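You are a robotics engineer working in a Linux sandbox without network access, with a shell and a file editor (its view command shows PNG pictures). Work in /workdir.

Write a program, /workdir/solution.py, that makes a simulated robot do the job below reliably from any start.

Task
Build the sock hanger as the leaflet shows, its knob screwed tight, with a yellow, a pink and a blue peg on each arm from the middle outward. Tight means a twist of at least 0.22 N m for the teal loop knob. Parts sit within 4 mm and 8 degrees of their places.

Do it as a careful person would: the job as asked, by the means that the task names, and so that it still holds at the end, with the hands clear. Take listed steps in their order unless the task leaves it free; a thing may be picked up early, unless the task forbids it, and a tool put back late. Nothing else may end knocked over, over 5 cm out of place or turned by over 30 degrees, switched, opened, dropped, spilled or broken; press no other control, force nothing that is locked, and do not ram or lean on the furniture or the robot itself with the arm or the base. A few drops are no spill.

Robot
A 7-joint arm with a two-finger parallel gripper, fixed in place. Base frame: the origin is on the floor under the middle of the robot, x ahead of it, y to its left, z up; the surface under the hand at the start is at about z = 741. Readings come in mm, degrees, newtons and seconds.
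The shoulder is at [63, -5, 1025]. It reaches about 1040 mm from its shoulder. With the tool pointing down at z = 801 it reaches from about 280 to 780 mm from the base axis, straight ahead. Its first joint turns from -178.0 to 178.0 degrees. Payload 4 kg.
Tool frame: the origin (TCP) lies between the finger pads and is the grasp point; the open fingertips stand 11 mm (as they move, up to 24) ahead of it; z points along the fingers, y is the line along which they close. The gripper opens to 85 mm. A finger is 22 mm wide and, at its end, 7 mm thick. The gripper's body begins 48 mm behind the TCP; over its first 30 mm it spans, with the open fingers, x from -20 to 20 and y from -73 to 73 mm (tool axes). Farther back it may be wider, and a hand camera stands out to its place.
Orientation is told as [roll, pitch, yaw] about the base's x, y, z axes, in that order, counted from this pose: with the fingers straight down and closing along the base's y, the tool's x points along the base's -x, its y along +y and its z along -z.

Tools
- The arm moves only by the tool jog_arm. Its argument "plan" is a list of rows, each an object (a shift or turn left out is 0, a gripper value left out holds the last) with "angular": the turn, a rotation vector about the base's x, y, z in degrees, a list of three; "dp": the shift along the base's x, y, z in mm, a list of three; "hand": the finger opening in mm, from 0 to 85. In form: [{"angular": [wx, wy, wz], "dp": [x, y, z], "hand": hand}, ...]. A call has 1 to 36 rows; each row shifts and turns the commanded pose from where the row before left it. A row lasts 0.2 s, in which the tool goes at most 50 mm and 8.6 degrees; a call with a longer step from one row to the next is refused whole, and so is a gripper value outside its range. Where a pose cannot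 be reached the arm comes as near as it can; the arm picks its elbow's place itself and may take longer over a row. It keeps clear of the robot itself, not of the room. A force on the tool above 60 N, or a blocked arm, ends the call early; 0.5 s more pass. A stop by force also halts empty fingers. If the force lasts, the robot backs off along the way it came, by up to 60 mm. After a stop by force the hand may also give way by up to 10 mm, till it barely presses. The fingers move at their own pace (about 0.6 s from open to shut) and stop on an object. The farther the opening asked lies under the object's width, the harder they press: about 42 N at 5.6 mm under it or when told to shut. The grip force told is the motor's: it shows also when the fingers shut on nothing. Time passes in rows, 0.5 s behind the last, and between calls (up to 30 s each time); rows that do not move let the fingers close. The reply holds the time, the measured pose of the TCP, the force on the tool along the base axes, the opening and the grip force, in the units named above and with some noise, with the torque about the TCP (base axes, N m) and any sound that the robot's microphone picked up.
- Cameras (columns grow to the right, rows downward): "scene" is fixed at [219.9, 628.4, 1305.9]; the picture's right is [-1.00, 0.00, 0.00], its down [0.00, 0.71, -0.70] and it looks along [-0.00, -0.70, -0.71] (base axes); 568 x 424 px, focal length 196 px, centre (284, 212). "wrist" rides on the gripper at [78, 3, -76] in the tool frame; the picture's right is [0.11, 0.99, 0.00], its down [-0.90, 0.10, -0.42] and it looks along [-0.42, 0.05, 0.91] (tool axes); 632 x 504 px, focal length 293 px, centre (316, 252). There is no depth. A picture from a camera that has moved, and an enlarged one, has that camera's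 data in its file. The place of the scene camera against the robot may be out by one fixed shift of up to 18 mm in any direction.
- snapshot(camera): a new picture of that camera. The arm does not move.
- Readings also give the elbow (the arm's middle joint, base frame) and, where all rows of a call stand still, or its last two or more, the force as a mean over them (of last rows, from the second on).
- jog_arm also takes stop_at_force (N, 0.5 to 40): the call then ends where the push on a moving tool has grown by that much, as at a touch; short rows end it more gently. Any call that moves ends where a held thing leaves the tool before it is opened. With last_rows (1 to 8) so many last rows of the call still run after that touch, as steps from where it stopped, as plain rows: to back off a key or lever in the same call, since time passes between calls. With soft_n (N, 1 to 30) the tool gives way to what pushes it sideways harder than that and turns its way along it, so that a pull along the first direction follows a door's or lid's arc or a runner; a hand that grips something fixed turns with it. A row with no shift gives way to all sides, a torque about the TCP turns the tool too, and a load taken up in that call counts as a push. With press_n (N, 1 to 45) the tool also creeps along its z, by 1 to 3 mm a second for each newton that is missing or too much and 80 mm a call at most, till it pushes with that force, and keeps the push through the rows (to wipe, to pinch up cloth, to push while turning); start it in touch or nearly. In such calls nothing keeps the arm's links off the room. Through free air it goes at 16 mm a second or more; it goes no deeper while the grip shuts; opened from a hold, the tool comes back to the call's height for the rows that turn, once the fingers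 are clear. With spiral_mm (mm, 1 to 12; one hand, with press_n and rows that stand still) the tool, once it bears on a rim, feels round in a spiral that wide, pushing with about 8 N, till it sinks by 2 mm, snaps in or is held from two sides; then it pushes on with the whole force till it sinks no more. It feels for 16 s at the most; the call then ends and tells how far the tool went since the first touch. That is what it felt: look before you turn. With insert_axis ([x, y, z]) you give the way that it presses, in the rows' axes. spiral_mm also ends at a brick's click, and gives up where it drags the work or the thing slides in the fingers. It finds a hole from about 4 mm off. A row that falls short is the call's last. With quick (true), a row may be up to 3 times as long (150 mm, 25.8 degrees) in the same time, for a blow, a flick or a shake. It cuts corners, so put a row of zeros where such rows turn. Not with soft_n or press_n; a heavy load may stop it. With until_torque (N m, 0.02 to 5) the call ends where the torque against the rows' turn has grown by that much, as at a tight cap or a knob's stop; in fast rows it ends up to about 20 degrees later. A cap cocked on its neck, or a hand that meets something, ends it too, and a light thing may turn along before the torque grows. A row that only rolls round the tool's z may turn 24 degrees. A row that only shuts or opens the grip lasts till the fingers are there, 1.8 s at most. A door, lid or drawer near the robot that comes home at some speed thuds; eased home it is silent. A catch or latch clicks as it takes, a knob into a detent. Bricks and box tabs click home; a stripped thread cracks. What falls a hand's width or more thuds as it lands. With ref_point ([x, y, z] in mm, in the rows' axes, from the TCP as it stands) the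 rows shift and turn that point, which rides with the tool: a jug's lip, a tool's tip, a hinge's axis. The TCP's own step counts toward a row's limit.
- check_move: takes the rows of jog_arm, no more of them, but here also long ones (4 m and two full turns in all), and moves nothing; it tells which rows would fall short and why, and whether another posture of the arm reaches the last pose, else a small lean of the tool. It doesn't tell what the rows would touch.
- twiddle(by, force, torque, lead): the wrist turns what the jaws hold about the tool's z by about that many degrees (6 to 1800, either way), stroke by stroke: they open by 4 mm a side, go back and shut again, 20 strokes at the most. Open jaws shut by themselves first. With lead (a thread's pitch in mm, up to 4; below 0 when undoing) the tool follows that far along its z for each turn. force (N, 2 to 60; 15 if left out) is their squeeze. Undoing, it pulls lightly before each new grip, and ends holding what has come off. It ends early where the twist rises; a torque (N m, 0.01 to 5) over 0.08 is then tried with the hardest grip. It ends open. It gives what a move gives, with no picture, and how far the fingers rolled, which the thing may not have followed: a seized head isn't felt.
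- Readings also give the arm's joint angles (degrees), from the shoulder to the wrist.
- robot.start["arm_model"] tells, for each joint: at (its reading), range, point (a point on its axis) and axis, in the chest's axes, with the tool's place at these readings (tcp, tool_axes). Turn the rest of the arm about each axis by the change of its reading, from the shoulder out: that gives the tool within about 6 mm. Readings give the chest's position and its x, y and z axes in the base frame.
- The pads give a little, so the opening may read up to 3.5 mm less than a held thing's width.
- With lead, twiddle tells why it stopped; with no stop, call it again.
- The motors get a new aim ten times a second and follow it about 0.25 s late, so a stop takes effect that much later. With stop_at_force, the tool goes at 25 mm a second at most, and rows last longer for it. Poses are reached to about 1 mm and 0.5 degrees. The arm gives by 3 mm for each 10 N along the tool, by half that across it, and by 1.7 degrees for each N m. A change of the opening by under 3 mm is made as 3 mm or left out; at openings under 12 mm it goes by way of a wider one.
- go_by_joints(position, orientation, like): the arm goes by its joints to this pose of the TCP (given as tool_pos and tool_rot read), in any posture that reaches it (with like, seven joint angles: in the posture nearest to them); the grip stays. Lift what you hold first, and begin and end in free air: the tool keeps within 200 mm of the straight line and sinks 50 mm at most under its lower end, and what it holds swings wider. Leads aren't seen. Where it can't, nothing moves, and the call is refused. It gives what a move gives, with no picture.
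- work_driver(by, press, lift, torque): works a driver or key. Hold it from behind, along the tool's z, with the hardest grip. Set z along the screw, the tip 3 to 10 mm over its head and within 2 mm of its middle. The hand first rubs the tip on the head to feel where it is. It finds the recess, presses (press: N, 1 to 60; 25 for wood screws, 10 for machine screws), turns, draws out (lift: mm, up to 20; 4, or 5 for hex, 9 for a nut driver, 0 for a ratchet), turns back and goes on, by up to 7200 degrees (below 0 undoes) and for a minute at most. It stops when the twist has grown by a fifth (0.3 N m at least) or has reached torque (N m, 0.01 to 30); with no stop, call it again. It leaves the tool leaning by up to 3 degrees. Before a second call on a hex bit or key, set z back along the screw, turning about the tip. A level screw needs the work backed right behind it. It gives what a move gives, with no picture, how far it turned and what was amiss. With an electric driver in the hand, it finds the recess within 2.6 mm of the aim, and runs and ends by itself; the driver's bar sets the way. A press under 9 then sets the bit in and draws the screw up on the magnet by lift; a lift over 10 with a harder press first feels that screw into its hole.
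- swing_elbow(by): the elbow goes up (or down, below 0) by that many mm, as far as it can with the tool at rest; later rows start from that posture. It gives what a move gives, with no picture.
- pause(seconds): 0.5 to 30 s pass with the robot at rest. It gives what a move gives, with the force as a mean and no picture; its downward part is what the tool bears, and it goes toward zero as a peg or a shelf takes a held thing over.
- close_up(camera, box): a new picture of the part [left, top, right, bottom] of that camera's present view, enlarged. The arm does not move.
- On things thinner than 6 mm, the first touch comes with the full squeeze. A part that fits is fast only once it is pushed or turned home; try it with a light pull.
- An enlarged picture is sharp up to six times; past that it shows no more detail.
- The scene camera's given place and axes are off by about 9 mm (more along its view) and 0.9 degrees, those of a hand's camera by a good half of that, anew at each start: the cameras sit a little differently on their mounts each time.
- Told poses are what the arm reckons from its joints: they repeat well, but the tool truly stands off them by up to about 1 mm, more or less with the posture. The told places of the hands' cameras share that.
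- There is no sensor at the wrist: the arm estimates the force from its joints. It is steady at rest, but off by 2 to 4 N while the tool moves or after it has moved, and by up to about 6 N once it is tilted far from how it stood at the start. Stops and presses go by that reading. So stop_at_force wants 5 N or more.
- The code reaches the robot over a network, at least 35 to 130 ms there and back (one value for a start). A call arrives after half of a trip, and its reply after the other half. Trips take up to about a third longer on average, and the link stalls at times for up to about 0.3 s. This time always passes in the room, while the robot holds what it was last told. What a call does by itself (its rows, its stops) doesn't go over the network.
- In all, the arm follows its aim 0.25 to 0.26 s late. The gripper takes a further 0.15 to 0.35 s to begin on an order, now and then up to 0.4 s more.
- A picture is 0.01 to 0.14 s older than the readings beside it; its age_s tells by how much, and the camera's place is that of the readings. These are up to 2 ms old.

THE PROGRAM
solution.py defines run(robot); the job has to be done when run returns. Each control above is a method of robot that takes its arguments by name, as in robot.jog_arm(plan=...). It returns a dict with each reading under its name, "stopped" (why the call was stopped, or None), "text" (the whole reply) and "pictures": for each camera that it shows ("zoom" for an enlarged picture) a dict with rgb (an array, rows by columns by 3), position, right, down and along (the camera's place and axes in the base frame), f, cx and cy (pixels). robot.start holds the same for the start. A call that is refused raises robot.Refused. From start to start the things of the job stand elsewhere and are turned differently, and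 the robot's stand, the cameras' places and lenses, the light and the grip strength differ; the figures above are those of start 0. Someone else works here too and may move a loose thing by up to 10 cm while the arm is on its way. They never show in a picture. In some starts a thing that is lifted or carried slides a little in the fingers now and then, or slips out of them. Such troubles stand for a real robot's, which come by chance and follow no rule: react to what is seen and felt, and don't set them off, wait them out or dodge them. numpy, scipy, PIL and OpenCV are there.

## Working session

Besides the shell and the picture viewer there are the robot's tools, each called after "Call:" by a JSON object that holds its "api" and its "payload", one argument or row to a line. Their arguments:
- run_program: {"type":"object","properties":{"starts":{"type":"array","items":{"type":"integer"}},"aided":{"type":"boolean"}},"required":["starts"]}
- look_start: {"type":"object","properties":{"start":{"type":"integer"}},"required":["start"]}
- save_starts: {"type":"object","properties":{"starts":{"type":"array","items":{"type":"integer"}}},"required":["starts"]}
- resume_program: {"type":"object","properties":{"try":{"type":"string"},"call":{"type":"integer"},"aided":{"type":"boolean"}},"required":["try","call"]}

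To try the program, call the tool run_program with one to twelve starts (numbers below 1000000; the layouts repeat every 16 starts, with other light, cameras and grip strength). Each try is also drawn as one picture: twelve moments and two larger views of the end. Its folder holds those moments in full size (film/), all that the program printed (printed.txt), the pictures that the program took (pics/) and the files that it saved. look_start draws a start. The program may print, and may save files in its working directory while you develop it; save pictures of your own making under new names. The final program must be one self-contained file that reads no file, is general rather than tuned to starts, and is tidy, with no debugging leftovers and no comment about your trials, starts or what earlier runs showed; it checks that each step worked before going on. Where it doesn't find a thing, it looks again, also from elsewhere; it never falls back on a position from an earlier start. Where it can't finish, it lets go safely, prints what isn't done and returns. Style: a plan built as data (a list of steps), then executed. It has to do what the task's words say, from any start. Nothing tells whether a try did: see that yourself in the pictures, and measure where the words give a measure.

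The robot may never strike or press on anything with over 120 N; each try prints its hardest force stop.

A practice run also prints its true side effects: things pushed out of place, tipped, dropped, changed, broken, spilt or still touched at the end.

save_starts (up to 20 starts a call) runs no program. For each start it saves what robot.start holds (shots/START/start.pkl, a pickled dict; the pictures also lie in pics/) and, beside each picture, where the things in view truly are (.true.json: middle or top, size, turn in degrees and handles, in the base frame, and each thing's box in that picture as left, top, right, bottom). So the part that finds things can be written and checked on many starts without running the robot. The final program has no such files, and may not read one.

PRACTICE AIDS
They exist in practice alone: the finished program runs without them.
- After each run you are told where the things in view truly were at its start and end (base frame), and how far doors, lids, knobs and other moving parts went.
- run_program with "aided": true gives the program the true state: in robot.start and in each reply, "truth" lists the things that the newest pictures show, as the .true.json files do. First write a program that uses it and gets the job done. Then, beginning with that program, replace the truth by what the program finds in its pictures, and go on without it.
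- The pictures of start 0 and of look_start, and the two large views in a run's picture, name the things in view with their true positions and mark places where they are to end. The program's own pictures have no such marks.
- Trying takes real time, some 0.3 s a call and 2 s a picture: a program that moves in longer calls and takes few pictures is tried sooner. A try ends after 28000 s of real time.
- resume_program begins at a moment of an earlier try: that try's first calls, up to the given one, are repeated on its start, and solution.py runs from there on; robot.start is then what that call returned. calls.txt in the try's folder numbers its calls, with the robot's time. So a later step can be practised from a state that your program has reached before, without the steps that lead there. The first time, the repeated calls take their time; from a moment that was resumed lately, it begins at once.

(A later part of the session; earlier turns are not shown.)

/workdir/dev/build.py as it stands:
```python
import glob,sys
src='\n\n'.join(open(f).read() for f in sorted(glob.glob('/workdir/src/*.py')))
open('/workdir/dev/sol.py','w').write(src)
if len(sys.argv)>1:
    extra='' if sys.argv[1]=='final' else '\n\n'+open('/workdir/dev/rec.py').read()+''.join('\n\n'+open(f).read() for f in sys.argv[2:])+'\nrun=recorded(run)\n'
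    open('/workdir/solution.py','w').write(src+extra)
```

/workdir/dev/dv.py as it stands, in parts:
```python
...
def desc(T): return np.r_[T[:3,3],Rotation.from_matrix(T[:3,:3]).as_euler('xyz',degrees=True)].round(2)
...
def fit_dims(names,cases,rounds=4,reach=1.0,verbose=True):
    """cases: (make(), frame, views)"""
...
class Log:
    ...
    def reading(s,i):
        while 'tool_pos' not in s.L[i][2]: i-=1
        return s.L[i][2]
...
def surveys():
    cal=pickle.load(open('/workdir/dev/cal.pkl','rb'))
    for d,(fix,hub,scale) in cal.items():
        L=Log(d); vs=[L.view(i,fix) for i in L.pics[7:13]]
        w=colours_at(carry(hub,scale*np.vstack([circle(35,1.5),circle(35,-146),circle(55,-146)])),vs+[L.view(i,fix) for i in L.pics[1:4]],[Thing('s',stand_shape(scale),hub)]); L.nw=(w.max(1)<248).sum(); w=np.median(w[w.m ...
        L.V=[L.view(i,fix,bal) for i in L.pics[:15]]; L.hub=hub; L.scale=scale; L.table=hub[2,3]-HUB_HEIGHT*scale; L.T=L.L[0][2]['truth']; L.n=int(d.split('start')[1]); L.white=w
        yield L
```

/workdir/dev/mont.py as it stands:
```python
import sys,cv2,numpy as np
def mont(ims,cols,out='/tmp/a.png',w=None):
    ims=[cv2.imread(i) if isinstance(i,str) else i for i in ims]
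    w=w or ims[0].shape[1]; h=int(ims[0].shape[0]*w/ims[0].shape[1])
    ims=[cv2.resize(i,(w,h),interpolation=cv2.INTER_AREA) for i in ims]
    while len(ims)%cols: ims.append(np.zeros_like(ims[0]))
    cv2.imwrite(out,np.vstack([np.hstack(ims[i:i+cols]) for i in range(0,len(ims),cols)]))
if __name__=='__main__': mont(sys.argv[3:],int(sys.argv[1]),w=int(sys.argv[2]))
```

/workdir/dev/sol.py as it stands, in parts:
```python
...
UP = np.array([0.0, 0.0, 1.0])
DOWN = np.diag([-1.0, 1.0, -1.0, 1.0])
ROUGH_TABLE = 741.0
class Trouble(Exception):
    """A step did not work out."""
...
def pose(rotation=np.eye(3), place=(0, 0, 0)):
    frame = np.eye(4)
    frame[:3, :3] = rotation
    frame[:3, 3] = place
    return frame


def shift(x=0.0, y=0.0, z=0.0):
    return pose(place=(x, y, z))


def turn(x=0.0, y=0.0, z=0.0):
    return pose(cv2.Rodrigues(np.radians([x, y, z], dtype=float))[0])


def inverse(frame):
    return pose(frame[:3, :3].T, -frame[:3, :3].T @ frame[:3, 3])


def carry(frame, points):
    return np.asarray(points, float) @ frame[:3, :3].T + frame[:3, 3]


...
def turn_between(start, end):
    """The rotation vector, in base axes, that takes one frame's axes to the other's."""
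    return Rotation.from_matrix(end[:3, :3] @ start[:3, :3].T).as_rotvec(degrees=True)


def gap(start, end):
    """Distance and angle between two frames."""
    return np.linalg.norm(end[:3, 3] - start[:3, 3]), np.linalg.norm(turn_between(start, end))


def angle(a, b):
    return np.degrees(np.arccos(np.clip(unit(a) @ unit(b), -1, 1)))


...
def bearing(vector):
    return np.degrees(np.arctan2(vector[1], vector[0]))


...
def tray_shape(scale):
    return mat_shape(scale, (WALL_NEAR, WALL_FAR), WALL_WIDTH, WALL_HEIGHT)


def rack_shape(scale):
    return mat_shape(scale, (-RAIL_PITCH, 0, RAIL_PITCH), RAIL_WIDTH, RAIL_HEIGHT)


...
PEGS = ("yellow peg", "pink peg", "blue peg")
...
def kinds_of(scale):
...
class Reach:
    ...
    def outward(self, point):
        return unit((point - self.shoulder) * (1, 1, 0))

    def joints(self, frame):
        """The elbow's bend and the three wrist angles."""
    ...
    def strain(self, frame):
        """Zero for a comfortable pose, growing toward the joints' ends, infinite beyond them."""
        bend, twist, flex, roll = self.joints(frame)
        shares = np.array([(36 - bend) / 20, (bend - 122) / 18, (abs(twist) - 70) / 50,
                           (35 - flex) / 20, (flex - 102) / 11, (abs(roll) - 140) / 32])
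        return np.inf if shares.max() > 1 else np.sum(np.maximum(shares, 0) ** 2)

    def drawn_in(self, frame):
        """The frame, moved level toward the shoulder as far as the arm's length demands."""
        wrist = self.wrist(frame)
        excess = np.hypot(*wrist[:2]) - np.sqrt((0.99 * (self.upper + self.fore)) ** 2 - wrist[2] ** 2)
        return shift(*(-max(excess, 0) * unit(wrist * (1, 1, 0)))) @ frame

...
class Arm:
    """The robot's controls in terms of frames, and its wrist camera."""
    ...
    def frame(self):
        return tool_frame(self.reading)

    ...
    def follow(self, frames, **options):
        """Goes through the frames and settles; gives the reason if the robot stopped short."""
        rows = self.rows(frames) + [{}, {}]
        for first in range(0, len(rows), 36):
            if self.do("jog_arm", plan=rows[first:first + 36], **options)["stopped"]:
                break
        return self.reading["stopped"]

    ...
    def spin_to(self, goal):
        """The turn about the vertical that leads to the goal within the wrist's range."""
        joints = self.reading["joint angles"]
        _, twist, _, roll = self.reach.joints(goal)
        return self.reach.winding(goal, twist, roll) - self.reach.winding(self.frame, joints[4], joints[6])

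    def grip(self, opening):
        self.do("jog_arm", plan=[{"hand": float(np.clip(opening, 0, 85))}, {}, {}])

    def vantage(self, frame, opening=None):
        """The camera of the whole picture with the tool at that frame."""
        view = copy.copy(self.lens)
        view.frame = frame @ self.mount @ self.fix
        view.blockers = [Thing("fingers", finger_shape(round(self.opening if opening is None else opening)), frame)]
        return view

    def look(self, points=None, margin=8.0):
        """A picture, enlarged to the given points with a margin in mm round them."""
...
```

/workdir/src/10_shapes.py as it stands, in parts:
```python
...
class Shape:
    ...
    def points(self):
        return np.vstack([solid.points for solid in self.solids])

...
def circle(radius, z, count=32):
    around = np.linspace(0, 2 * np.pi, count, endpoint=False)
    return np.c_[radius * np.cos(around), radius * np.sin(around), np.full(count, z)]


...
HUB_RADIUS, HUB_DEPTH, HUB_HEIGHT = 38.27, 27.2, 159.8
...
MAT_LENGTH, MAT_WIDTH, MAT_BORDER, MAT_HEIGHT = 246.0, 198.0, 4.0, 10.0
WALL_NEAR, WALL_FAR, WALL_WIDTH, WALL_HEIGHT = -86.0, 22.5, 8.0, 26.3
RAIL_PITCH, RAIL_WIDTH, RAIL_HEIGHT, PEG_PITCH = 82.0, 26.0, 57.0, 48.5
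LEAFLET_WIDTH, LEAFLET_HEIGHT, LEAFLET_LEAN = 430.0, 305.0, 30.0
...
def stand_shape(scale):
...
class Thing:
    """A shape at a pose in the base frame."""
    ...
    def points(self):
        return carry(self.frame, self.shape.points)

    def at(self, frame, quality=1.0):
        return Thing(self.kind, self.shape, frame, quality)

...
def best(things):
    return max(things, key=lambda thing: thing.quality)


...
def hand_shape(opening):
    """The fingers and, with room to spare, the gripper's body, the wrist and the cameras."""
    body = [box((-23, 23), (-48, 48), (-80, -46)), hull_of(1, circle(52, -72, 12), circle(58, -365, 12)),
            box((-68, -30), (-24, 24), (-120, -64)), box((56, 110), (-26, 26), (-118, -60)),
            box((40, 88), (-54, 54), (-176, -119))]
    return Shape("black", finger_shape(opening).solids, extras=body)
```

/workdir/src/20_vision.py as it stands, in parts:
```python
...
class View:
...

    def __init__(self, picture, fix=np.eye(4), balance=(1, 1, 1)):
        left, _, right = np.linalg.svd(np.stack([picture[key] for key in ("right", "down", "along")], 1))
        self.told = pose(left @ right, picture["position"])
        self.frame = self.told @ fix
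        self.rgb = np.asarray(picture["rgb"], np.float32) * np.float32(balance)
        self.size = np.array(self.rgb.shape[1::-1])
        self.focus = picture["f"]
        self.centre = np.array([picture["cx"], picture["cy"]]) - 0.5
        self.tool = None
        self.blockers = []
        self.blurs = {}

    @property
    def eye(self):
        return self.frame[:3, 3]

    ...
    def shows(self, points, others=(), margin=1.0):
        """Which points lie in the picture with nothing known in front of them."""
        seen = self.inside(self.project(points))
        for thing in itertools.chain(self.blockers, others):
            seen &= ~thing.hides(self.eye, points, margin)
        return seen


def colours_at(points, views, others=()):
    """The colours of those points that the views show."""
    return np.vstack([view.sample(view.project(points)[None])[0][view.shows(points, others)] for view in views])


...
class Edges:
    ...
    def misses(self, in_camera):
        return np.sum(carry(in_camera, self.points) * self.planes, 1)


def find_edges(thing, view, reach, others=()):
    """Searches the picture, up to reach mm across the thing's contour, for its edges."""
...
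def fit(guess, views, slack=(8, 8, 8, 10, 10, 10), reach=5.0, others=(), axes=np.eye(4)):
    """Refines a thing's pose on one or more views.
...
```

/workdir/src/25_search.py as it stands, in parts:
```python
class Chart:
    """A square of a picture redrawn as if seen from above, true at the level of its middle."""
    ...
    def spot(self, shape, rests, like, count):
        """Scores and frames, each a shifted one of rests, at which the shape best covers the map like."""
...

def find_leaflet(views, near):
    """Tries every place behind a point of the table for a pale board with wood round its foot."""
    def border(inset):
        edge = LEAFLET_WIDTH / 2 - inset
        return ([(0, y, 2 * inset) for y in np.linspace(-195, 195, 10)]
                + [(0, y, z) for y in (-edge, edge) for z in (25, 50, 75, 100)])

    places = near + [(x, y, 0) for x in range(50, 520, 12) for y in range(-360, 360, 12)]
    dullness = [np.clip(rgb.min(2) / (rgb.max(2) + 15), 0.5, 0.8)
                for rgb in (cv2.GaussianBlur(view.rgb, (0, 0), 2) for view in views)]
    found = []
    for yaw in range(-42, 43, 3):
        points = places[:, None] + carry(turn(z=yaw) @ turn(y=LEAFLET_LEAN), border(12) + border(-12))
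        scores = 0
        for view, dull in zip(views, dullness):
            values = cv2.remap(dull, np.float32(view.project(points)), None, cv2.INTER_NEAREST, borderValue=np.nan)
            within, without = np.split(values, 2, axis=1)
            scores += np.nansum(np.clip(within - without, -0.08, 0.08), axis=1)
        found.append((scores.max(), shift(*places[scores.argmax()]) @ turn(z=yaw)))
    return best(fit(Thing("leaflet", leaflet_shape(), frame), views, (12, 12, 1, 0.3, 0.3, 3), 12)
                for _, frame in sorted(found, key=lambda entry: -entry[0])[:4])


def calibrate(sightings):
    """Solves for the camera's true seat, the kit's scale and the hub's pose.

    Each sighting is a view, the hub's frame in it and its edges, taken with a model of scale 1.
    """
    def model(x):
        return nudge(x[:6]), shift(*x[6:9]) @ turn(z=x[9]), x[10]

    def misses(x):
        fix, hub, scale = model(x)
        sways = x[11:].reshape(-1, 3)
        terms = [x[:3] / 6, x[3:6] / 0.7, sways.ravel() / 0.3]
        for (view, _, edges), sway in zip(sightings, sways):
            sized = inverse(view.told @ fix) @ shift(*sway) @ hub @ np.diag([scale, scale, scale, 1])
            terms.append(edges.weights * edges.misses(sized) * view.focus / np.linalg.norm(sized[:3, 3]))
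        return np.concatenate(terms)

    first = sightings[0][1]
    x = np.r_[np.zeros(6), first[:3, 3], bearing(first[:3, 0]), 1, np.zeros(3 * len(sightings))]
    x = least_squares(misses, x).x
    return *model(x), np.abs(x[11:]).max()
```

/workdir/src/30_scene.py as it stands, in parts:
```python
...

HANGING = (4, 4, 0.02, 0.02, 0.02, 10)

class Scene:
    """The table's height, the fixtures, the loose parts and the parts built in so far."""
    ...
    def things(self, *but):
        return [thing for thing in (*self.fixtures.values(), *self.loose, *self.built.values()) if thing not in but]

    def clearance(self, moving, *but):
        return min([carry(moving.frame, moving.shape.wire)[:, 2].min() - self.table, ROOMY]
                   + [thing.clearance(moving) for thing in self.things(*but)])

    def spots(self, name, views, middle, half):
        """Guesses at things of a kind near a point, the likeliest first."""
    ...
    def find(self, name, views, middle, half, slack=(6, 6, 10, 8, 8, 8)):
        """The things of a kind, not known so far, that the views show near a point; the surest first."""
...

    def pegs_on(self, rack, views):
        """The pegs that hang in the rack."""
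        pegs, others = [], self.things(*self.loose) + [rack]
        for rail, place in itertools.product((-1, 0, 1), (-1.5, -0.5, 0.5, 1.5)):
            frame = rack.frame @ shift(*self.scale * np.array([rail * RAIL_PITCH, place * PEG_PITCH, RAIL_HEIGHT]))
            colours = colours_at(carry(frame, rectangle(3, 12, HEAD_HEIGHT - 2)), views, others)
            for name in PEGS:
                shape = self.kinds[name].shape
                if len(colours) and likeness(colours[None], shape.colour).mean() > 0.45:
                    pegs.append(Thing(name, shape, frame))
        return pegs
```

View /tmp/a.png

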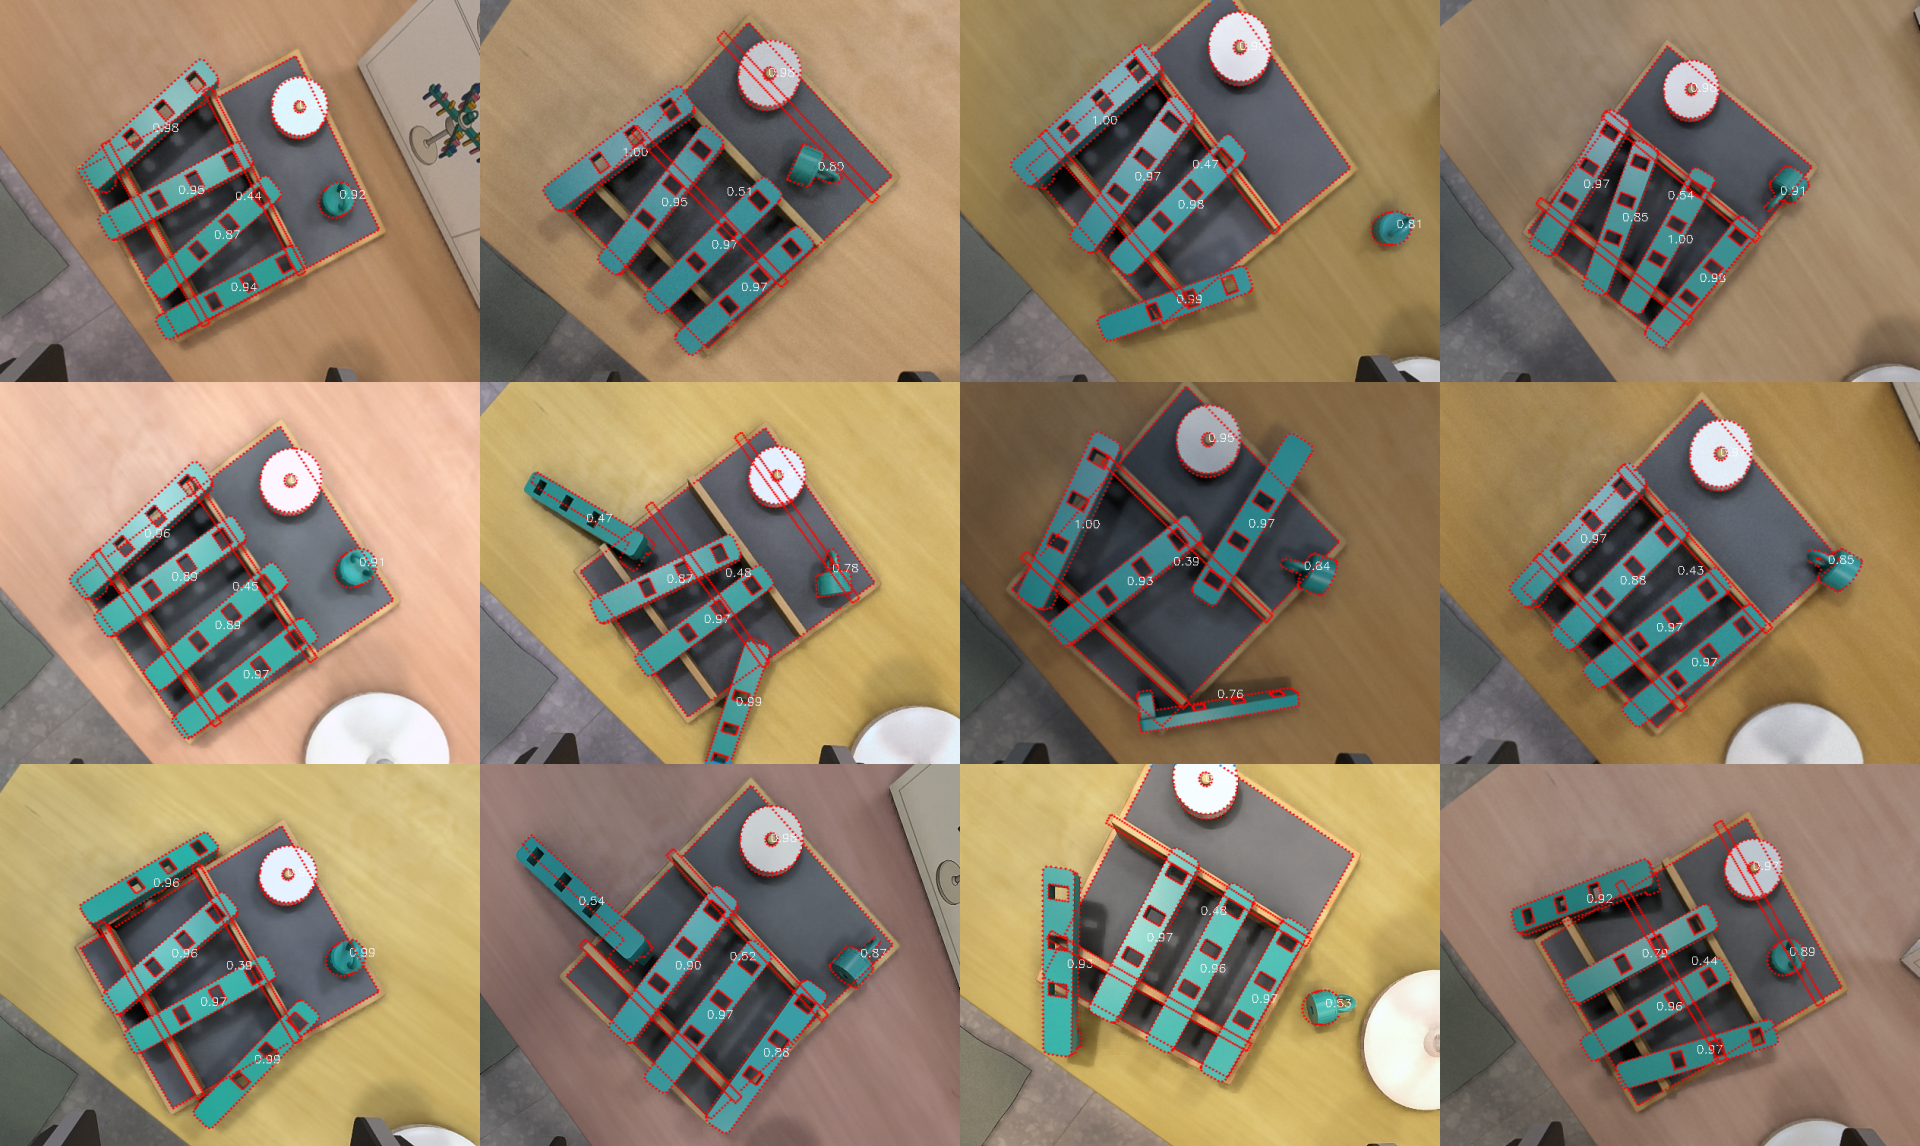

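```bash
cd /workdir && cat > dev/t9.py <<'E'
from dv import *
P=pickle.load(open('dev/parts.pkl','rb')); Ls=list(surveys()); FX=pickle.load(open('dev/fixt.pkl','rb'))
g=lambda L,k:[F for n,F in P[L.n] if n==k][0]
sol.WALL_NEAR=-84; sol.WALL_FAR=25.5
for grp in ([2,3,6],[0,7,9],[11,12,4]):
    LL=[L for L in Ls if L.n in grp]; print([round(L.scale,3) for L in LL])
    r=fit_dims(['MAT_LENGTH','MAT_WIDTH','WALL_NEAR','WALL_FAR','WALL_WIDTH','WALL_HEIGHT'],[(lambda L=L:tray_shape(L.scale),g(L,'tray'),L.V[5:7]+L.V[3:4]) for L in LL],reach=3,rounds=3); print([t.frame[2,3]-L.table for t,L in zip(r,LL)])
    r=fit_dims(['MAT_LENGTH','MAT_WIDTH','RAIL_PITCH','RAIL_WIDTH','RAIL_HEIGHT'],[(lambda L=L:rack_shape(L.scale),FX[L.n]['rack'],L.V[13:15]+L.V[2:3]) for L in LL],reach=3,rounds=3); print([t.frame[2,3]-L.table for t,L in zip(r,LL)])
for L in Ls: print(L.n,desc(g(L,'rack')),desc(FX[L.n]['rack']),round(L.scale,3),[(t['foot_top_z'][1]-L.T[0]['foot_top_z'][0]) for t in L.T if 'peg' in t['name']][:1], carry(inverse(g(L,'tray')),g(L,'cover')[:3,3])/L.scale)
E
python3 dev/t9.py
```

```text
[np.float64(0.973), np.float64(0.986), np.float64(0.991)]
MAT_LENGTH=245.82(0.21), MAT_WIDTH=197.82(0.17), WALL_NEAR=-84.61(0.09), WALL_FAR=25.87(0.07), WALL_WIDTH=7.50(0.04), WALL_HEIGHT=26.65(0.10) | med 0.163
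[np.float64(10.211883553731923), np.float64(10.144643432285193), np.float64(10.091348323431703)]
MAT_LENGTH=245.78(0.14), MAT_WIDTH=197.77(0.12), RAIL_PITCH=81.73(0.06), RAIL_WIDTH=26.98(0.02), RAIL_HEIGHT=56.85(0.17) | med 0.124
[np.float64(9.938450409802385), np.float64(9.920826652319192), np.float64(10.310682354226515)]
[np.float64(0.996), np.float64(0.999), np.float64(1.005)]
MAT_LENGTH=246.82(0.26), MAT_WIDTH=198.60(0.20), WALL_NEAR=-85.02(0.14), WALL_FAR=25.88(0.13), WALL_WIDTH=7.66(0.04), WALL_HEIGHT=26.89(0.20) | med 0.228
[np.float64(8.784958256467576), np.float64(8.674022538858253), np.float64(8.620701808848366)]
MAT_LENGTH=246.02(0.20), MAT_WIDTH=198.00(0.16), RAIL_PITCH=81.86(0.08), RAIL_WIDTH=27.12(0.03), RAIL_HEIGHT=56.61(0.24) | med 0.163
[np.float64(9.972820727097428), np.float64(9.918767701544766), np.float64(10.044248943577031)]
[np.float64(1.007), np.float64(1.035), np.float64(0.981)]
MAT_LENGTH=245.97(0.19), MAT_WIDTH=197.99(0.14), WALL_NEAR=-84.48(0.08), WALL_FAR=26.11(0.05), WALL_WIDTH=7.40(0.03), WALL_HEIGHT=26.29(0.07) | med 0.09
[np.float64(9.860283246040808), np.float64(10.994483706933465), np.float64(9.95304382959921)]
MAT_LENGTH=245.81(0.18), MAT_WIDTH=197.79(0.15), RAIL_PITCH=81.85(0.06), RAIL_WIDTH=27.08(0.03), RAIL_HEIGHT=56.20(0.11) | med 0.144
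[np.float64(10.607625143384666), np.float64(10.894165546985505), np.float64(10.561848343904217)]
0 [492.96 -93.92 751.8   -0.11   0.08 163.1 ] [492.44 -93.63 751.83  -0.11   0.1  163.1 ] 0.996 [81.0] [98.71 48.25  6.4 ]
1 [ 583.93 -171.49  757.34   -0.09    0.09  168.8 ] [ 583.94 -171.03  757.31   -0.09    0.09  168.8 ] 1.039 [84.0] [-99.23 -48.53   5.69]
2 [ 521.03  -49.46  750.98   -0.03    0.03 -177.24] [521.06 -49.67 750.85   0.03  -0.02   2.76] 0.973 [78.0] [97.39 47.68  9.02]
3 [517.94 -65.18 756.73  -0.06   0.11 167.57] [517.94 -65.14 756.67  -0.06   0.11 167.57] 0.986 [79.0] [97.79 48.1   7.96]
4 [614.97 -15.34 759.66   0.01  -0.11  -6.36] [615.18 -15.25 759.92  -0.01   0.1  173.64] 1.007 [82.0] [97.87 48.4   7.95]
5 [ 594.8  -114.19  759.66    0.      0.16  174.57] [ 594.83 -113.85  759.59   -0.      0.13  174.58] 0.989 [80.0] [-98.57 -48.35   6.64]
6 [552.46 -28.28 739.21  -0.03  -0.01  24.89] [478.63 -62.09 739.31  -0.08  -0.34  24.94] 0.991 [80.0] [97.85 48.18  8.17]
7 [508.97 -62.31 748.26   0.07  -0.02   7.47] [509.03 -61.66 748.09   0.07  -0.02   7.47] 0.999 [81.0] [98.15 48.26  7.12]
9 [ 643.35  -46.8   741.06    0.03    0.12 -163.52] [643.01 -46.15 741.01  -0.04  -0.11  16.48] 1.005 [81.0] [98.34 48.43  6.81]
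11 [453.48  39.8  751.31   0.01  -0.05 -18.26] [533.76  12.83 750.68  -0.07  -0.   161.73] 1.035 [84.0] [96.37 47.71  9.45]
12 [ 602.01 -139.63  755.38    0.03    0.08   -6.87] [ 602.49 -139.4   755.65   -0.03   -0.08  173.13] 0.981 [79.0] [96.68 47.9   8.95]
14 [ 529.58    0.69  749.71   -0.02   -0.06 -172.32] [529.67   1.32 749.75   0.02   0.06   7.68] 0.976 [80.0] [-97.96 -48.21   7.86]
```

```bash
cd /workdir && python3 - <<'E'
s=open('/workdir/src/10_shapes.py').read()
s=s.replace("-86.0, 22.5, 8.0, 26.3","-84.6, 26.0, 7.5, 26.5").replace("82.0, 26.0, 57.0, 48.5","81.8, 27.0, 57.0, 48.4")
open('/workdir/src/10_shapes.py','w').write(s)
s=open('/workdir/src/20_vision.py').read()
s=s.replace('''    def __init__(self, picture, fix=np.eye(4), balance=(1, 1, 1)):
        left, _, right = np.linalg.svd(np.stack([picture[key] for key in ("right", "down", "along")], 1))
        self.told = pose(left @ right, picture["position"])
        self.frame = self.told @ fix
        self.rgb = np.asarray(picture["rgb"], np.float32) * np.float32(balance)
        self.size = np.array(self.rgb.shape[1::-1])
        self.focus = picture["f"]
        self.centre = np.array([picture["cx"], picture["cy"]]) - 0.5
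        self.tool = None
        self.blockers = []
        self.blurs = {}
''','''    def __init__(self, picture, fix=np.eye(4), balance=(1, 1, 1)):
        left, _, right = np.linalg.svd(np.stack([picture[key] for key in ("right", "down", "along")], 1))
        self.told = pose(left @ right, picture["position"])
        self.raw = np.asarray(picture["rgb"], np.float32)
        self.size = np.array(self.raw.shape[1::-1])
        self.focus = picture["f"]
        self.centre = np.array([picture["cx"], picture["cy"]]) - 0.5
        self.tool = None
        self.blockers = []
        self.correct(fix, balance)

    def correct(self, fix, balance):
        self.frame, self.rgb, self.blurs = self.told @ fix, self.raw * np.float32(balance), {}
''')
open('/workdir/src/20_vision.py','w').write(s)
s=open('/workdir/src/25_search.py').read()
s=s.replace('''def find_leaflet''','''def find_hub(view, middle, half, yaws, slack):
    """The best match of the stand's hub near a point, or None."""
    shape, chart = stand_shape(1), Chart(view, middle, half, max(1, half / 130))
    rests = [shift(z=middle[2]) @ turn(z=yaw) for yaw in yaws]
    hubs = [fit(Thing("stand", shape, frame), [view], slack, 4)
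            for _, frame in chart.spot(shape, rests, chart.rgb.min(2) / 128, 3)]
    return best(hubs) if hubs and best(hubs).quality > 0.7 else None


def find_leaflet''')
s=s.replace('''    Each sighting is a view, the hub's frame in it and its edges, taken with a model of scale 1.
    """
''','''    Each sighting is a view and the hub, of scale 1, as fitted to that view alone.
    """
    def sure_edges(view, hub):
        edges = find_edges(hub, view, 0.6)
        pixel = np.linalg.norm(view.eye - hub.middle) / view.focus
        edges.weights *= (np.abs(edges.misses(inverse(view.frame) @ hub.frame)) < 1.2 * pixel) / pixel
        return edges

''').replace('''        for (view, _, edges), sway in zip(sightings, sways):''','''        for (view, _), edges, sway in zip(sightings, seen, sways):''').replace('''edges.misses(sized) * view.focus / np.linalg.norm(sized[:3, 3]))''','''edges.misses(sized))''').replace('''    first = sightings[0][1]
''','''    seen = [sure_edges(*sighting) for sighting in sightings]
    first = sightings[0][1].frame
''')
open('/workdir/src/25_search.py','w').write(s)
s=open('/workdir/src/30_scene.py').read()
s=s.replace('''place * PEG_PITCH, RAIL_HEIGHT]))
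''','''place * PEG_PITCH, RAIL_HEIGHT])) @ turn(z=90)
''')
s=s.replace('''    def pegs_on''','''    def mats(self, name, views, middle, half):
        return [fit(guess, views, ON_TABLE, 8, self.things()) for guess in self.spots(name, views, middle, half)]

    def pegs_on''').replace("HANGING = ","ON_TABLE = (8, 8, 1, 0.2, 0.2, 4)\nHANGING = ")
open('/workdir/src/30_scene.py','w').write(s)
E
cat > src/50_pilot.py <<'E'
# ---------------------------------------------------------------- getting about

class Pilot:
    """Takes the hand, and what it holds, through the scene without touching anything."""

    def __init__(self, arm, scene):
        self.arm, self.scene, self.reach = arm, scene, arm.reach
        self.held = None

    def room(self, frame):
        moving = [hand_at(frame, self.arm.opening)]
        if self.held:
            moving.append(self.held.at(frame @ self.held.frame))
        return min(self.scene.clearance(thing) for thing in moving)

    def routes(self, goal):
        start, spin, line = self.arm.frame, self.arm.spin_to(goal), self.reach.line
        yield line(start, goal, spin)
        for height, backward in itertools.product(range(130, 431, 50), (False, True)):
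            up, over = (self.raised(frame, self.scene.table + height, backward) for frame in (start, goal))
            yield line(start, up) + line(up, over, spin) + line(over, goal)

    def raised(self, frame, level, backward):
        way = -frame[:3, 2] / max(-frame[2, 2], 0.6) if backward else UP
        return self.reach.drawn_in(shift(*way * max(level - frame[2, 3], 0)) @ frame)

    def clear(self, frames):
        ends = [(frame[:3, 3], self.room(frame)) for frame in (frames[0], frames[-1])]
        halfway = [turn(*turn_between(a, b) / 2) @ pose(a[:3, :3]) + shift(*(a + b)[:3, 3] / 2) - np.eye(4)
                   for a, b in zip(frames, frames[1:])]
        return all(self.room(frame) > min(22, *(room + np.linalg.norm(frame[:3, 3] - end) / 5 - 3 for end, room in ends))
                   for frame in frames + halfway)

    def route(self, goal):
        """The first way to the goal that is clear and, if there is such a one, easy on the joints."""
        awkward = None
        for frames in self.routes(goal):
            frames = [self.reach.drawn_in(frame) for frame in frames]
            easy = all(self.reach.strain(frame) < np.inf for frame in frames[2:])
            if (easy or not awkward) and self.clear([self.arm.frame] + frames):
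                if easy:
                    return frames
                awkward = frames
        return awkward

    def travel(self, goal):
        for _ in range(3):
            frames = self.route(goal)
            if not frames:
                raise Trouble("there is no clear way for the hand")
            stopped = self.arm.follow(frames)
            if stopped:
                raise Trouble(f"the arm was stopped: {stopped}")
            distance, degrees = gap(self.arm.frame, frames[-1])
            if distance < 6 and degrees < 2:
                return
        raise Trouble("the arm does not get where it is sent")

    def viewpoints(self, middle, distance, spins):
        """Tool frames whose camera has the point in the clear part of its picture."""
        sight = np.array([-0.17, 0, 0.985])
        for lean, side, spin in itertools.product(range(-30, 61, 15), range(-40, 41, 20), spins):
            frame = turn(z=bearing(self.reach.outward(middle))) @ turn(side, -lean) @ turn(z=spin) @ DOWN
            yield shift(*middle - carry(frame, distance * sight + self.arm.mount[:3, 3])) @ frame, carry(frame, sight)

    def look_at(self, points, distance, earlier=(), spins=range(60, 301, 30), but=()):
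        """Takes a picture of the points, from another side than the earlier views."""
        middle, options = points.mean(0), []
        for frame, sight in self.viewpoints(middle, distance, spins):
            cost = 2 * self.reach.strain(frame) + (angle(sight, -UP) / 35) ** 2
            if cost < np.inf:
                cost += gap(self.arm.frame, frame)[0] / 500 + abs(self.arm.spin_to(frame)) / 250
                cost += sum(4 * np.exp(-(angle(sight, middle - view.eye) / 24) ** 2) for view in earlier)
                options.append((cost, frame))

        def hidden(frame):
            if self.room(frame) < 20:
                return np.inf
            return 6 * np.mean(~self.arm.vantage(frame).shows(points, self.scene.things(*but)))

        frame = cheapest(options, hidden)
        if frame is None:
            raise Trouble("the camera cannot get a view")
        self.travel(frame)
        return self.arm.look(points)


def cheapest(options, surcharge):
    """The option, of (cost, option) pairs, that costs least with its slow-to-reckon surcharge."""
    lowest, choice = np.inf, None
    for cost, option in sorted(options, key=lambda pair: pair[0]):
        if cost >= lowest:
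            break
        cost += surcharge(option)
        if cost < lowest:
            lowest, choice = cost, option
    return choice
E
cat >> src/10_shapes.py <<'E'


def hand_at(frame, opening):
    return Thing("hand", hand_shape(round(min(opening, 85))), frame)
E
cat > src/60_scout.py <<'E'
# ---------------------------------------------------------------- finding things

KIT = {"arm": 4, "cover": 1, "knob": 1, **dict.fromkeys(PEGS, 4)}
SWEEPS = [(520, (70, 47, 24, 1)), (440, (-50, -25, 0, 25, 50, 75))]


class Scout:
    """Looks about and keeps the scene up to date."""

    def __init__(self, pilot):
        self.pilot, self.arm, self.scene = pilot, pilot.arm, pilot.scene
        self.overviews = []

    def survey(self):
        """Finds the stand, the leaflet, the rack and the tray, with the parts on them."""
        self.arm.grip(85)
        wanted = {"stand": self.find_stand, "leaflet": self.find_leaflet, "rack": self.find_rack, "tray": self.find_tray}
        for radius, bearings in SWEEPS:
            for heading in bearings:
                self.pilot.travel(shift(*self.arm.reach.shoulder[:2], self.scene.table + 390) @ turn(z=heading)
                                  @ shift(radius) @ turn(y=-10) @ turn(z=-90) @ DOWN)
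                self.overviews.append(self.arm.look())
            try:
                for name, finder in wanted.items():
                    if name not in self.scene.fixtures:
                        self.scene.fixtures[name] = finder()
                return
            except Trouble as trouble:
                print(f"Looking again, as {trouble}.")
        raise Trouble("the kit was not found")

    def find_stand(self):
        """Finds the stand and, on it, the camera's seat and colour cast and the kit's size."""
        def hub_in(view, middle, half, yaws=range(0, 90, 10)):
            return view, find_hub(view, middle, half, yaws, (10, 10, 15, 1.5, 1.5, 8))

        arm, scene = self.arm, self.scene
        sightings = [hub_in(view, (*view.eye[:2], ROUGH_TABLE + HUB_HEIGHT), 330) for view in self.overviews]
        if not any(hub for _, hub in sightings):
            raise Trouble("the stand is not in sight")
        top, close = best(hub for _, hub in sightings if hub).frame[:3, 3], []
        for spin, distance in ((270, 210), (270, 270), (200, 210), (90, 210), (90, 270), (150, 240), (230, 240)):
            close.append(self.pilot.look_at(top + circle(55, 0), distance, close, [spin]))
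            sightings = [pair for pair in sightings + [hub_in(close[-1], top, 70)] if pair[1]]
            if sum(view in close for view, _ in sightings) >= 5:
                fix, hub, scale, sway = calibrate(sightings)
                if sway < 1.5 and abs(scale - 1) < 0.1:
                    break
        else:
            raise Trouble("the views of the stand do not agree")
        stand = Thing("stand", stand_shape(scale), hub)
        scene.table, scene.scale, scene.kinds = hub[2, 3] - scale * HUB_HEIGHT, scale, kinds_of(scale)
        for view in close + self.overviews:
            view.correct(fix, 1)
        plastic = np.vstack([circle(35, 1.5), circle(35, 14 - HUB_HEIGHT), circle(55, 14 - HUB_HEIGHT)])
        whites = colours_at(carry(hub, scale * plastic), close + self.overviews, [stand])
        white = np.median(whites[whites.max(1) <= max(247, np.percentile(whites.max(1), 2))], axis=0)
        arm.fix, arm.balance = fix, white.mean() / white
        for view in self.overviews:
            view.correct(fix, arm.balance)
        return stand

    def find_leaflet(self):
        leaflet = find_leaflet(self.overviews, np.r_[self.scene.fixtures["stand"].middle[:2], self.scene.table])
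        if leaflet.quality < 0.5:
            raise Trouble("the leaflet is not in sight")
        return leaflet

    def find_rack(self):
        scene = self.scene
        racks = [rack.at(rack.frame, rack.quality + len(scene.pegs_on(rack, [view])) / 6)
                 for view in self.overviews for rack in scene.mats("rack", [view], view.eye, 420)]
        if racks:
            middle = best(racks).middle
            views = self.two_views(middle + 35 * UP, 160)
            racks = [(scene.pegs_on(rack, views), rack) for rack in scene.mats("rack", views, middle, 240)]
        pegs, rack = max(racks, key=lambda pair: len(pair[0]) + pair[1].quality, default=([], None))
        if len(pegs) < 9:
            raise Trouble("the rack of pegs is not in sight")
        scene.loose += pegs
        return rack

    def find_tray(self):
        scene = self.scene
        arms = [fit(guess, [view]) for view in self.overviews for guess in scene.spots("arm", [view], view.eye, 380)[:12]]
        middles = [arm.middle for arm in arms if arm.quality > 0.7]
        if not middles:
            raise Trouble("the arms are not in sight")
        middle = np.median(middles, axis=0)
        middle += 35 * self.arm.reach.outward(middle)
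        views = self.two_views(middle, 220)
        for name in ("arm", "cover", "knob"):
            self.take_stock(name, views, middle, 260)
        trays = scene.mats("tray", views, middle, 260)
        if not trays or best(trays).quality < 0.5:
            raise Trouble("the tray is not in sight")
        return best(trays)

    def two_views(self, middle, radius):
        views = []
        for _ in range(2):
            views.append(self.pilot.look_at(middle + circle(radius, 0, 16), 170 + 0.85 * radius, views,
                                            but=self.scene.loose))
        return views

    def take_stock(self, name, views, middle, half):
        """Notes the parts of a kind that the views show, with a closer look at doubtful ones."""
        scene = self.scene
        for part in scene.find(name, views, middle, half):
            if sum(thing.kind == name for thing in scene.things()) == KIT[name]:
                break
            if part.quality < 0.8:
                size = np.linalg.norm(np.ptp(part.shape.points, axis=0)) / 2
                part = best([part] + scene.find(name, self.two_views(part.middle, size + 15), part.middle, size + 40))
            if part.quality > 0.6:
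                scene.loose.append(part)
E
cat > dev/x_scout.py <<'E'
def desc(T): return np.r_[T[:3,3],Rotation.from_matrix(T[:3,:3]).as_euler('xyz',degrees=True)].round(1)
def run(robot):
    import pickle
    arm=Arm(robot); scene=Scene(); pilot=Pilot(arm,scene); scout=Scout(pilot)
    scout.survey()
    print('scale',scene.scale,'table',scene.table,'fix',desc(arm.fix),'time',arm.reading['time'])
    for t in scene.things(): print(t.kind,desc(t.frame),t.middle.round(1),round(t.quality,2))
    pickle.dump((arm.fix,arm.balance,scene.scale,scene.table,[(t.kind,t.frame) for t in scene.things()]),open('state.pkl','wb'))
E
python3 dev/build.py dev dev/x_scout.py
```

```text
(no output)
```

Call:
{"api": "run_program", "payload": {
  "starts": [0,5,12],
  "aided": true
}}

```text
start 0: the program ran to its end; ended at 55 s after 28 calls; force stops 0; side effects: none; picture: runs/010_start0/film.png
truly, at the start (base frame, mm): sock hanger stand middle [478.0, 185.0, 838.0], turned -121.0 degrees; teal hanger arm middle [538.0, 578.0, 772.0], turned 1.0 degrees; teal hanger arm middle [517.0, 518.0, 772.0], turned -13.0 degrees; teal hanger arm middle [515.0, 463.0, 772.0], turned 0.0 degrees; teal hanger arm middle [493.0, 413.0, 772.0], turned -13.0 degrees; white hub cover middle [664.0, 506.0, 763.0], turned 47.0 degrees; teal loop knob middle [637.0, 412.0, 773.0], turned 55.0 degrees; yellow hanging peg middle [563.0, -141.0, 790.0], turned 71.0 degrees; yellow hanging peg middle [392.0, -140.0, 790.0], turned -116.0 degrees; yellow hanging peg middle [499.0, -71.0, 790.0], turned 73.0 degrees; yellow hanging peg middle [591.0, -49.0, 790.0], turned 73.0 degrees; pink hanging peg middle [420.0, -47.0, 790.0], turned -103.0 degrees; pink hanging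 peg middle [549.0, -187.0, 790.0], turned 73.0 degrees; pink hanging peg middle [406.0, -94.0, 790.0], turned 66.0 degrees; pink hanging peg middle [513.0, -25.0, 790.0], turned 73.0 degrees; blue hanging peg middle [470.0, -163.0, 790.0], turned 74.0 degrees
truly, at the end (base frame, mm): sock hanger stand middle [478.0, 185.0, 838.0], turned -121.0 degrees; teal hanger arm middle [538.0, 578.0, 772.0], turned 1.0 degrees; teal hanger arm middle [517.0, 518.0, 772.0], turned -13.0 degrees; teal hanger arm middle [515.0, 463.0, 772.0], turned 0.0 degrees; teal hanger arm middle [493.0, 413.0, 772.0], turned -13.0 degrees; white hub cover middle [664.0, 506.0, 763.0], turned 47.0 degrees; teal loop knob middle [637.0, 412.0, 773.0], turned 55.0 degrees; yellow hanging peg middle [392.0, -140.0, 790.0], turned -116.0 degrees; yellow hanging peg middle [499.0, -71.0, 790.0], turned 73.0 degrees; pink hanging peg middle [420.0, -47.0, 790.0], turned -103.0 degrees; pink hanging peg middle [549.0, -187.0, 790.0], turned 73.0 degrees; pink hanging peg middle [406.0, -94.0, 790.0], turned 66.0 degrees; pink hanging peg middle [513.0, -25.0, 790.0], turned 73.0 degrees; blue hanging peg middle [470.0, -163.0, 790.0], turned 74.0 degrees; blue hanging peg middle [485.0, -117.0, 790.0], turned 73.0 degrees; blue hanging peg middle [434.0, -1.0, 790.0], turned -102.0 degrees

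start 5: the program ran to its end; ended at 32 s after 23 calls; force stops 0; side effects: none; picture: runs/010_start5/film.png
truly, at the start (base frame, mm): sock hanger stand middle [584.0, 210.0, 845.0], turned 109.0 degrees; teal hanger arm middle [509.0, 648.0, 761.0], turned 105.0 degrees; teal hanger arm middle [523.0, 540.0, 780.0], turned -18.0 degrees; teal hanger arm middle [523.0, 484.0, 780.0], turned -6.0 degrees; teal hanger arm middle [488.0, 396.0, 761.0], turned -149.0 degrees; white hub cover middle [676.0, 542.0, 770.0], turned -77.0 degrees; teal loop knob middle [653.0, 434.0, 775.0], turned -126.0 degrees; yellow hanging peg middle [673.0, -145.0, 798.0], turned 85.0 degrees; yellow hanging peg middle [506.0, -177.0, 798.0], turned 92.0 degrees; yellow hanging peg middle [596.0, -90.0, 798.0], turned 75.0 degrees; yellow hanging peg middle [681.0, -50.0, 798.0], turned -86.0 degrees; pink hanging peg middle [515.0, -82.0, 798.0], turned -97.0 degrees; pink hanging peg middle [668.0, -193.0, 798.0], turned 78.0 degrees; pink hanging peg middle [511.0, -130.0, 798.0], turned 75.0 degrees; pink hanging peg middle [601.0, -42.0, 798.0], turned 89.0 degrees; blue hanging peg middle [587.0, -185.0, 798.0], turned 79.0 degrees
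truly, at the end (base frame, mm): sock hanger stand middle [584.0, 210.0, 845.0], turned 109.0 degrees; teal hanger arm middle [509.0, 648.0, 761.0], turned 105.0 degrees; teal hanger arm middle [523.0, 540.0, 780.0], turned -18.0 degrees; teal hanger arm middle [523.0, 484.0, 780.0], turned -6.0 degrees; teal hanger arm middle [488.0, 396.0, 761.0], turned -149.0 degrees; white hub cover middle [676.0, 542.0, 770.0], turned -77.0 degrees; teal loop knob middle [653.0, 434.0, 775.0], turned -126.0 degrees; yellow hanging peg middle [673.0, -145.0, 798.0], turned 85.0 degrees; yellow hanging peg middle [506.0, -177.0, 798.0], turned 92.0 degrees; yellow hanging peg middle [596.0, -90.0, 798.0], turned 75.0 degrees; yellow hanging peg middle [681.0, -50.0, 798.0], turned -86.0 degrees; pink hanging peg middle [515.0, -82.0, 798.0], turned -97.0 degrees; pink hanging peg middle [668.0, -193.0, 798.0], turned 78.0 degrees; pink hanging peg middle [511.0, -130.0, 798.0], turned 75.0 degrees; pink hanging peg middle [601.0, -42.0, 798.0], turned 89.0 degrees; blue hanging peg middle [587.0, -185.0, 798.0], turned 79.0 degrees
CRASH

start 12: the program ran to its end; ended at 70 s after 40 calls; force stops 0; side effects: none; picture: runs/010_start12/film.png
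truly, at the start (base frame, mm): sock hanger stand middle [699.0, 152.0, 841.0], turned -106.0 degrees; teal hanger arm middle [567.0, 481.0, 773.0], turned 26.0 degrees; teal hanger arm middle [623.0, 435.0, 775.0], turned 3.0 degrees; teal hanger arm middle [627.0, 382.0, 775.0], turned 3.0 degrees; teal hanger arm middle [630.0, 329.0, 775.0], turned 3.0 degrees; white hub cover middle [765.0, 464.0, 766.0], turned -56.0 degrees; teal loop knob middle [673.0, 259.0, 761.0], turned 46.0 degrees; yellow hanging peg middle [681.0, -173.0, 793.0], turned -105.0 degrees; yellow hanging peg middle [515.0, -201.0, 793.0], turned 83.0 degrees; yellow hanging peg middle [606.0, -117.0, 793.0], turned 83.0 degrees; yellow hanging peg middle [692.0, -79.0, 793.0], turned 83.0 degrees; pink hanging peg middle [527.0, -107.0, 793.0], turned 85.0 degrees; pink hanging peg middle [675.0, -220.0, 793.0], turned 83.0 degrees; pink hanging peg middle [521.0, -154.0, 793.0], turned 83.0 degrees; pink hanging peg middle [612.0, -70.0, 793.0], turned -96.0 degrees; blue hanging peg middle [595.0, -211.0, 793.0], turned 83.0 degrees
truly, at the end (base frame, mm): sock hanger stand middle [699.0, 152.0, 841.0], turned -106.0 degrees; teal hanger arm middle [567.0, 481.0, 773.0], turned 26.0 degrees; teal hanger arm middle [623.0, 435.0, 775.0], turned 3.0 degrees; teal hanger arm middle [627.0, 382.0, 775.0], turned 3.0 degrees; teal hanger arm middle [630.0, 329.0, 775.0], turned 3.0 degrees; white hub cover middle [765.0, 464.0, 766.0], turned -56.0 degrees; teal loop knob middle [673.0, 259.0, 761.0], turned 46.0 degrees; yellow hanging peg middle [681.0, -173.0, 793.0], turned -105.0 degrees; yellow hanging peg middle [515.0, -201.0, 793.0], turned 83.0 degrees; yellow hanging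 peg middle [606.0, -117.0, 793.0], turned 83.0 degrees; yellow hanging peg middle [692.0, -79.0, 793.0], turned 83.0 degrees; pink hanging peg middle [527.0, -107.0, 793.0], turned 85.0 degrees; pink hanging peg middle [675.0, -220.0, 793.0], turned 83.0 degrees; pink hanging peg middle [521.0, -154.0, 793.0], turned 83.0 degrees; pink hanging peg middle [612.0, -70.0, 793.0], turned -96.0 degrees; blue hanging peg middle [595.0, -211.0, 793.0], turned 83.0 degrees
CRASH
```

```bash
cd /workdir && grep -v peg runs/010_start0/out.txt; tail -n 12 runs/010_start5/out.txt runs/010_start12/out.txt | cut -c1-250; python3 dev/mont.py 6 320 runs/010_start0/pics/*zoom*.png
```

```text
[28] scale 1.0026105599115127 table 739.8944541053997 fix [5.7 3.4 0.  0.2 0.1 0.3] time 54.9
[28] stand [478.2 186.1 900.1   0.    0.   13.7] [478.2 186.1 886.5] 1.0
[28] leaflet [711.6 301.2 739.4  -0.1   0.1 -11.7] [787.3 285.6 870.9] 0.81
[28] rack [492.5 -93.9 749.8  -0.    0.  163. ] [492.5 -93.9 749.7] 0.48
[28] tray [558.2 482.1 750.1   0.    0.1 -13. ] [558.2 482.1 750. ] 0.82
[28] arm [469.8 578.5 777.4  -0.5   0.2   0.5] [537.9 579.1 771.3] 1.0
[28] arm [451.  534.2 777.8  -0.5   0.2 -13. ] [517.3 518.9 771.7] 0.99
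[28] arm [447.  464.1 777.3  -0.2   0.1  -0.1] [515.  463.9 771.4] 0.96
[28] arm [426.8 429.4 788.8 179.9   0.4 -13. ] [493.2 414.1 794.2] 0.91
[28] cover [664.6 506.9 758.3   0.5  -1.9   0.4] [664.5 506.8 762.5] 0.95
[28] knob [ 636.8  412.5  750.8    0.8    0.4 -111.4] [636.4 412.4 773.3] 0.89
==> runs/010_start5/out.txt <==
[23] Looking again, as the stand is not in sight.
[23] CRASH Traceback (most recent call last):
  File "solution.py", line 1224, in wrapped
    try: run(rec)
         ~~~^^^^^
  File "solution.py", line 1234, in run
    scout.survey()
    ~~~~~~~~~~~~^^
  File "solution.py", line 1114, in survey
    raise Trouble("the kit was not found")
<run_path>.Trouble: the kit was not found


==> runs/010_start12/out.txt <==
[40] Looking again, as the rack of pegs is not in sight.
[40] CRASH Traceback (most recent call last):
  File "solution.py", line 1224, in wrapped
    try: run(rec)
         ~~~^^^^^
  File "solution.py", line 1234, in run
    scout.survey()
    ~~~~~~~~~~~~^^
  File "solution.py", line 1114, in survey
    raise Trouble("the kit was not found")
<run_path>.Trouble: the kit was not found
```

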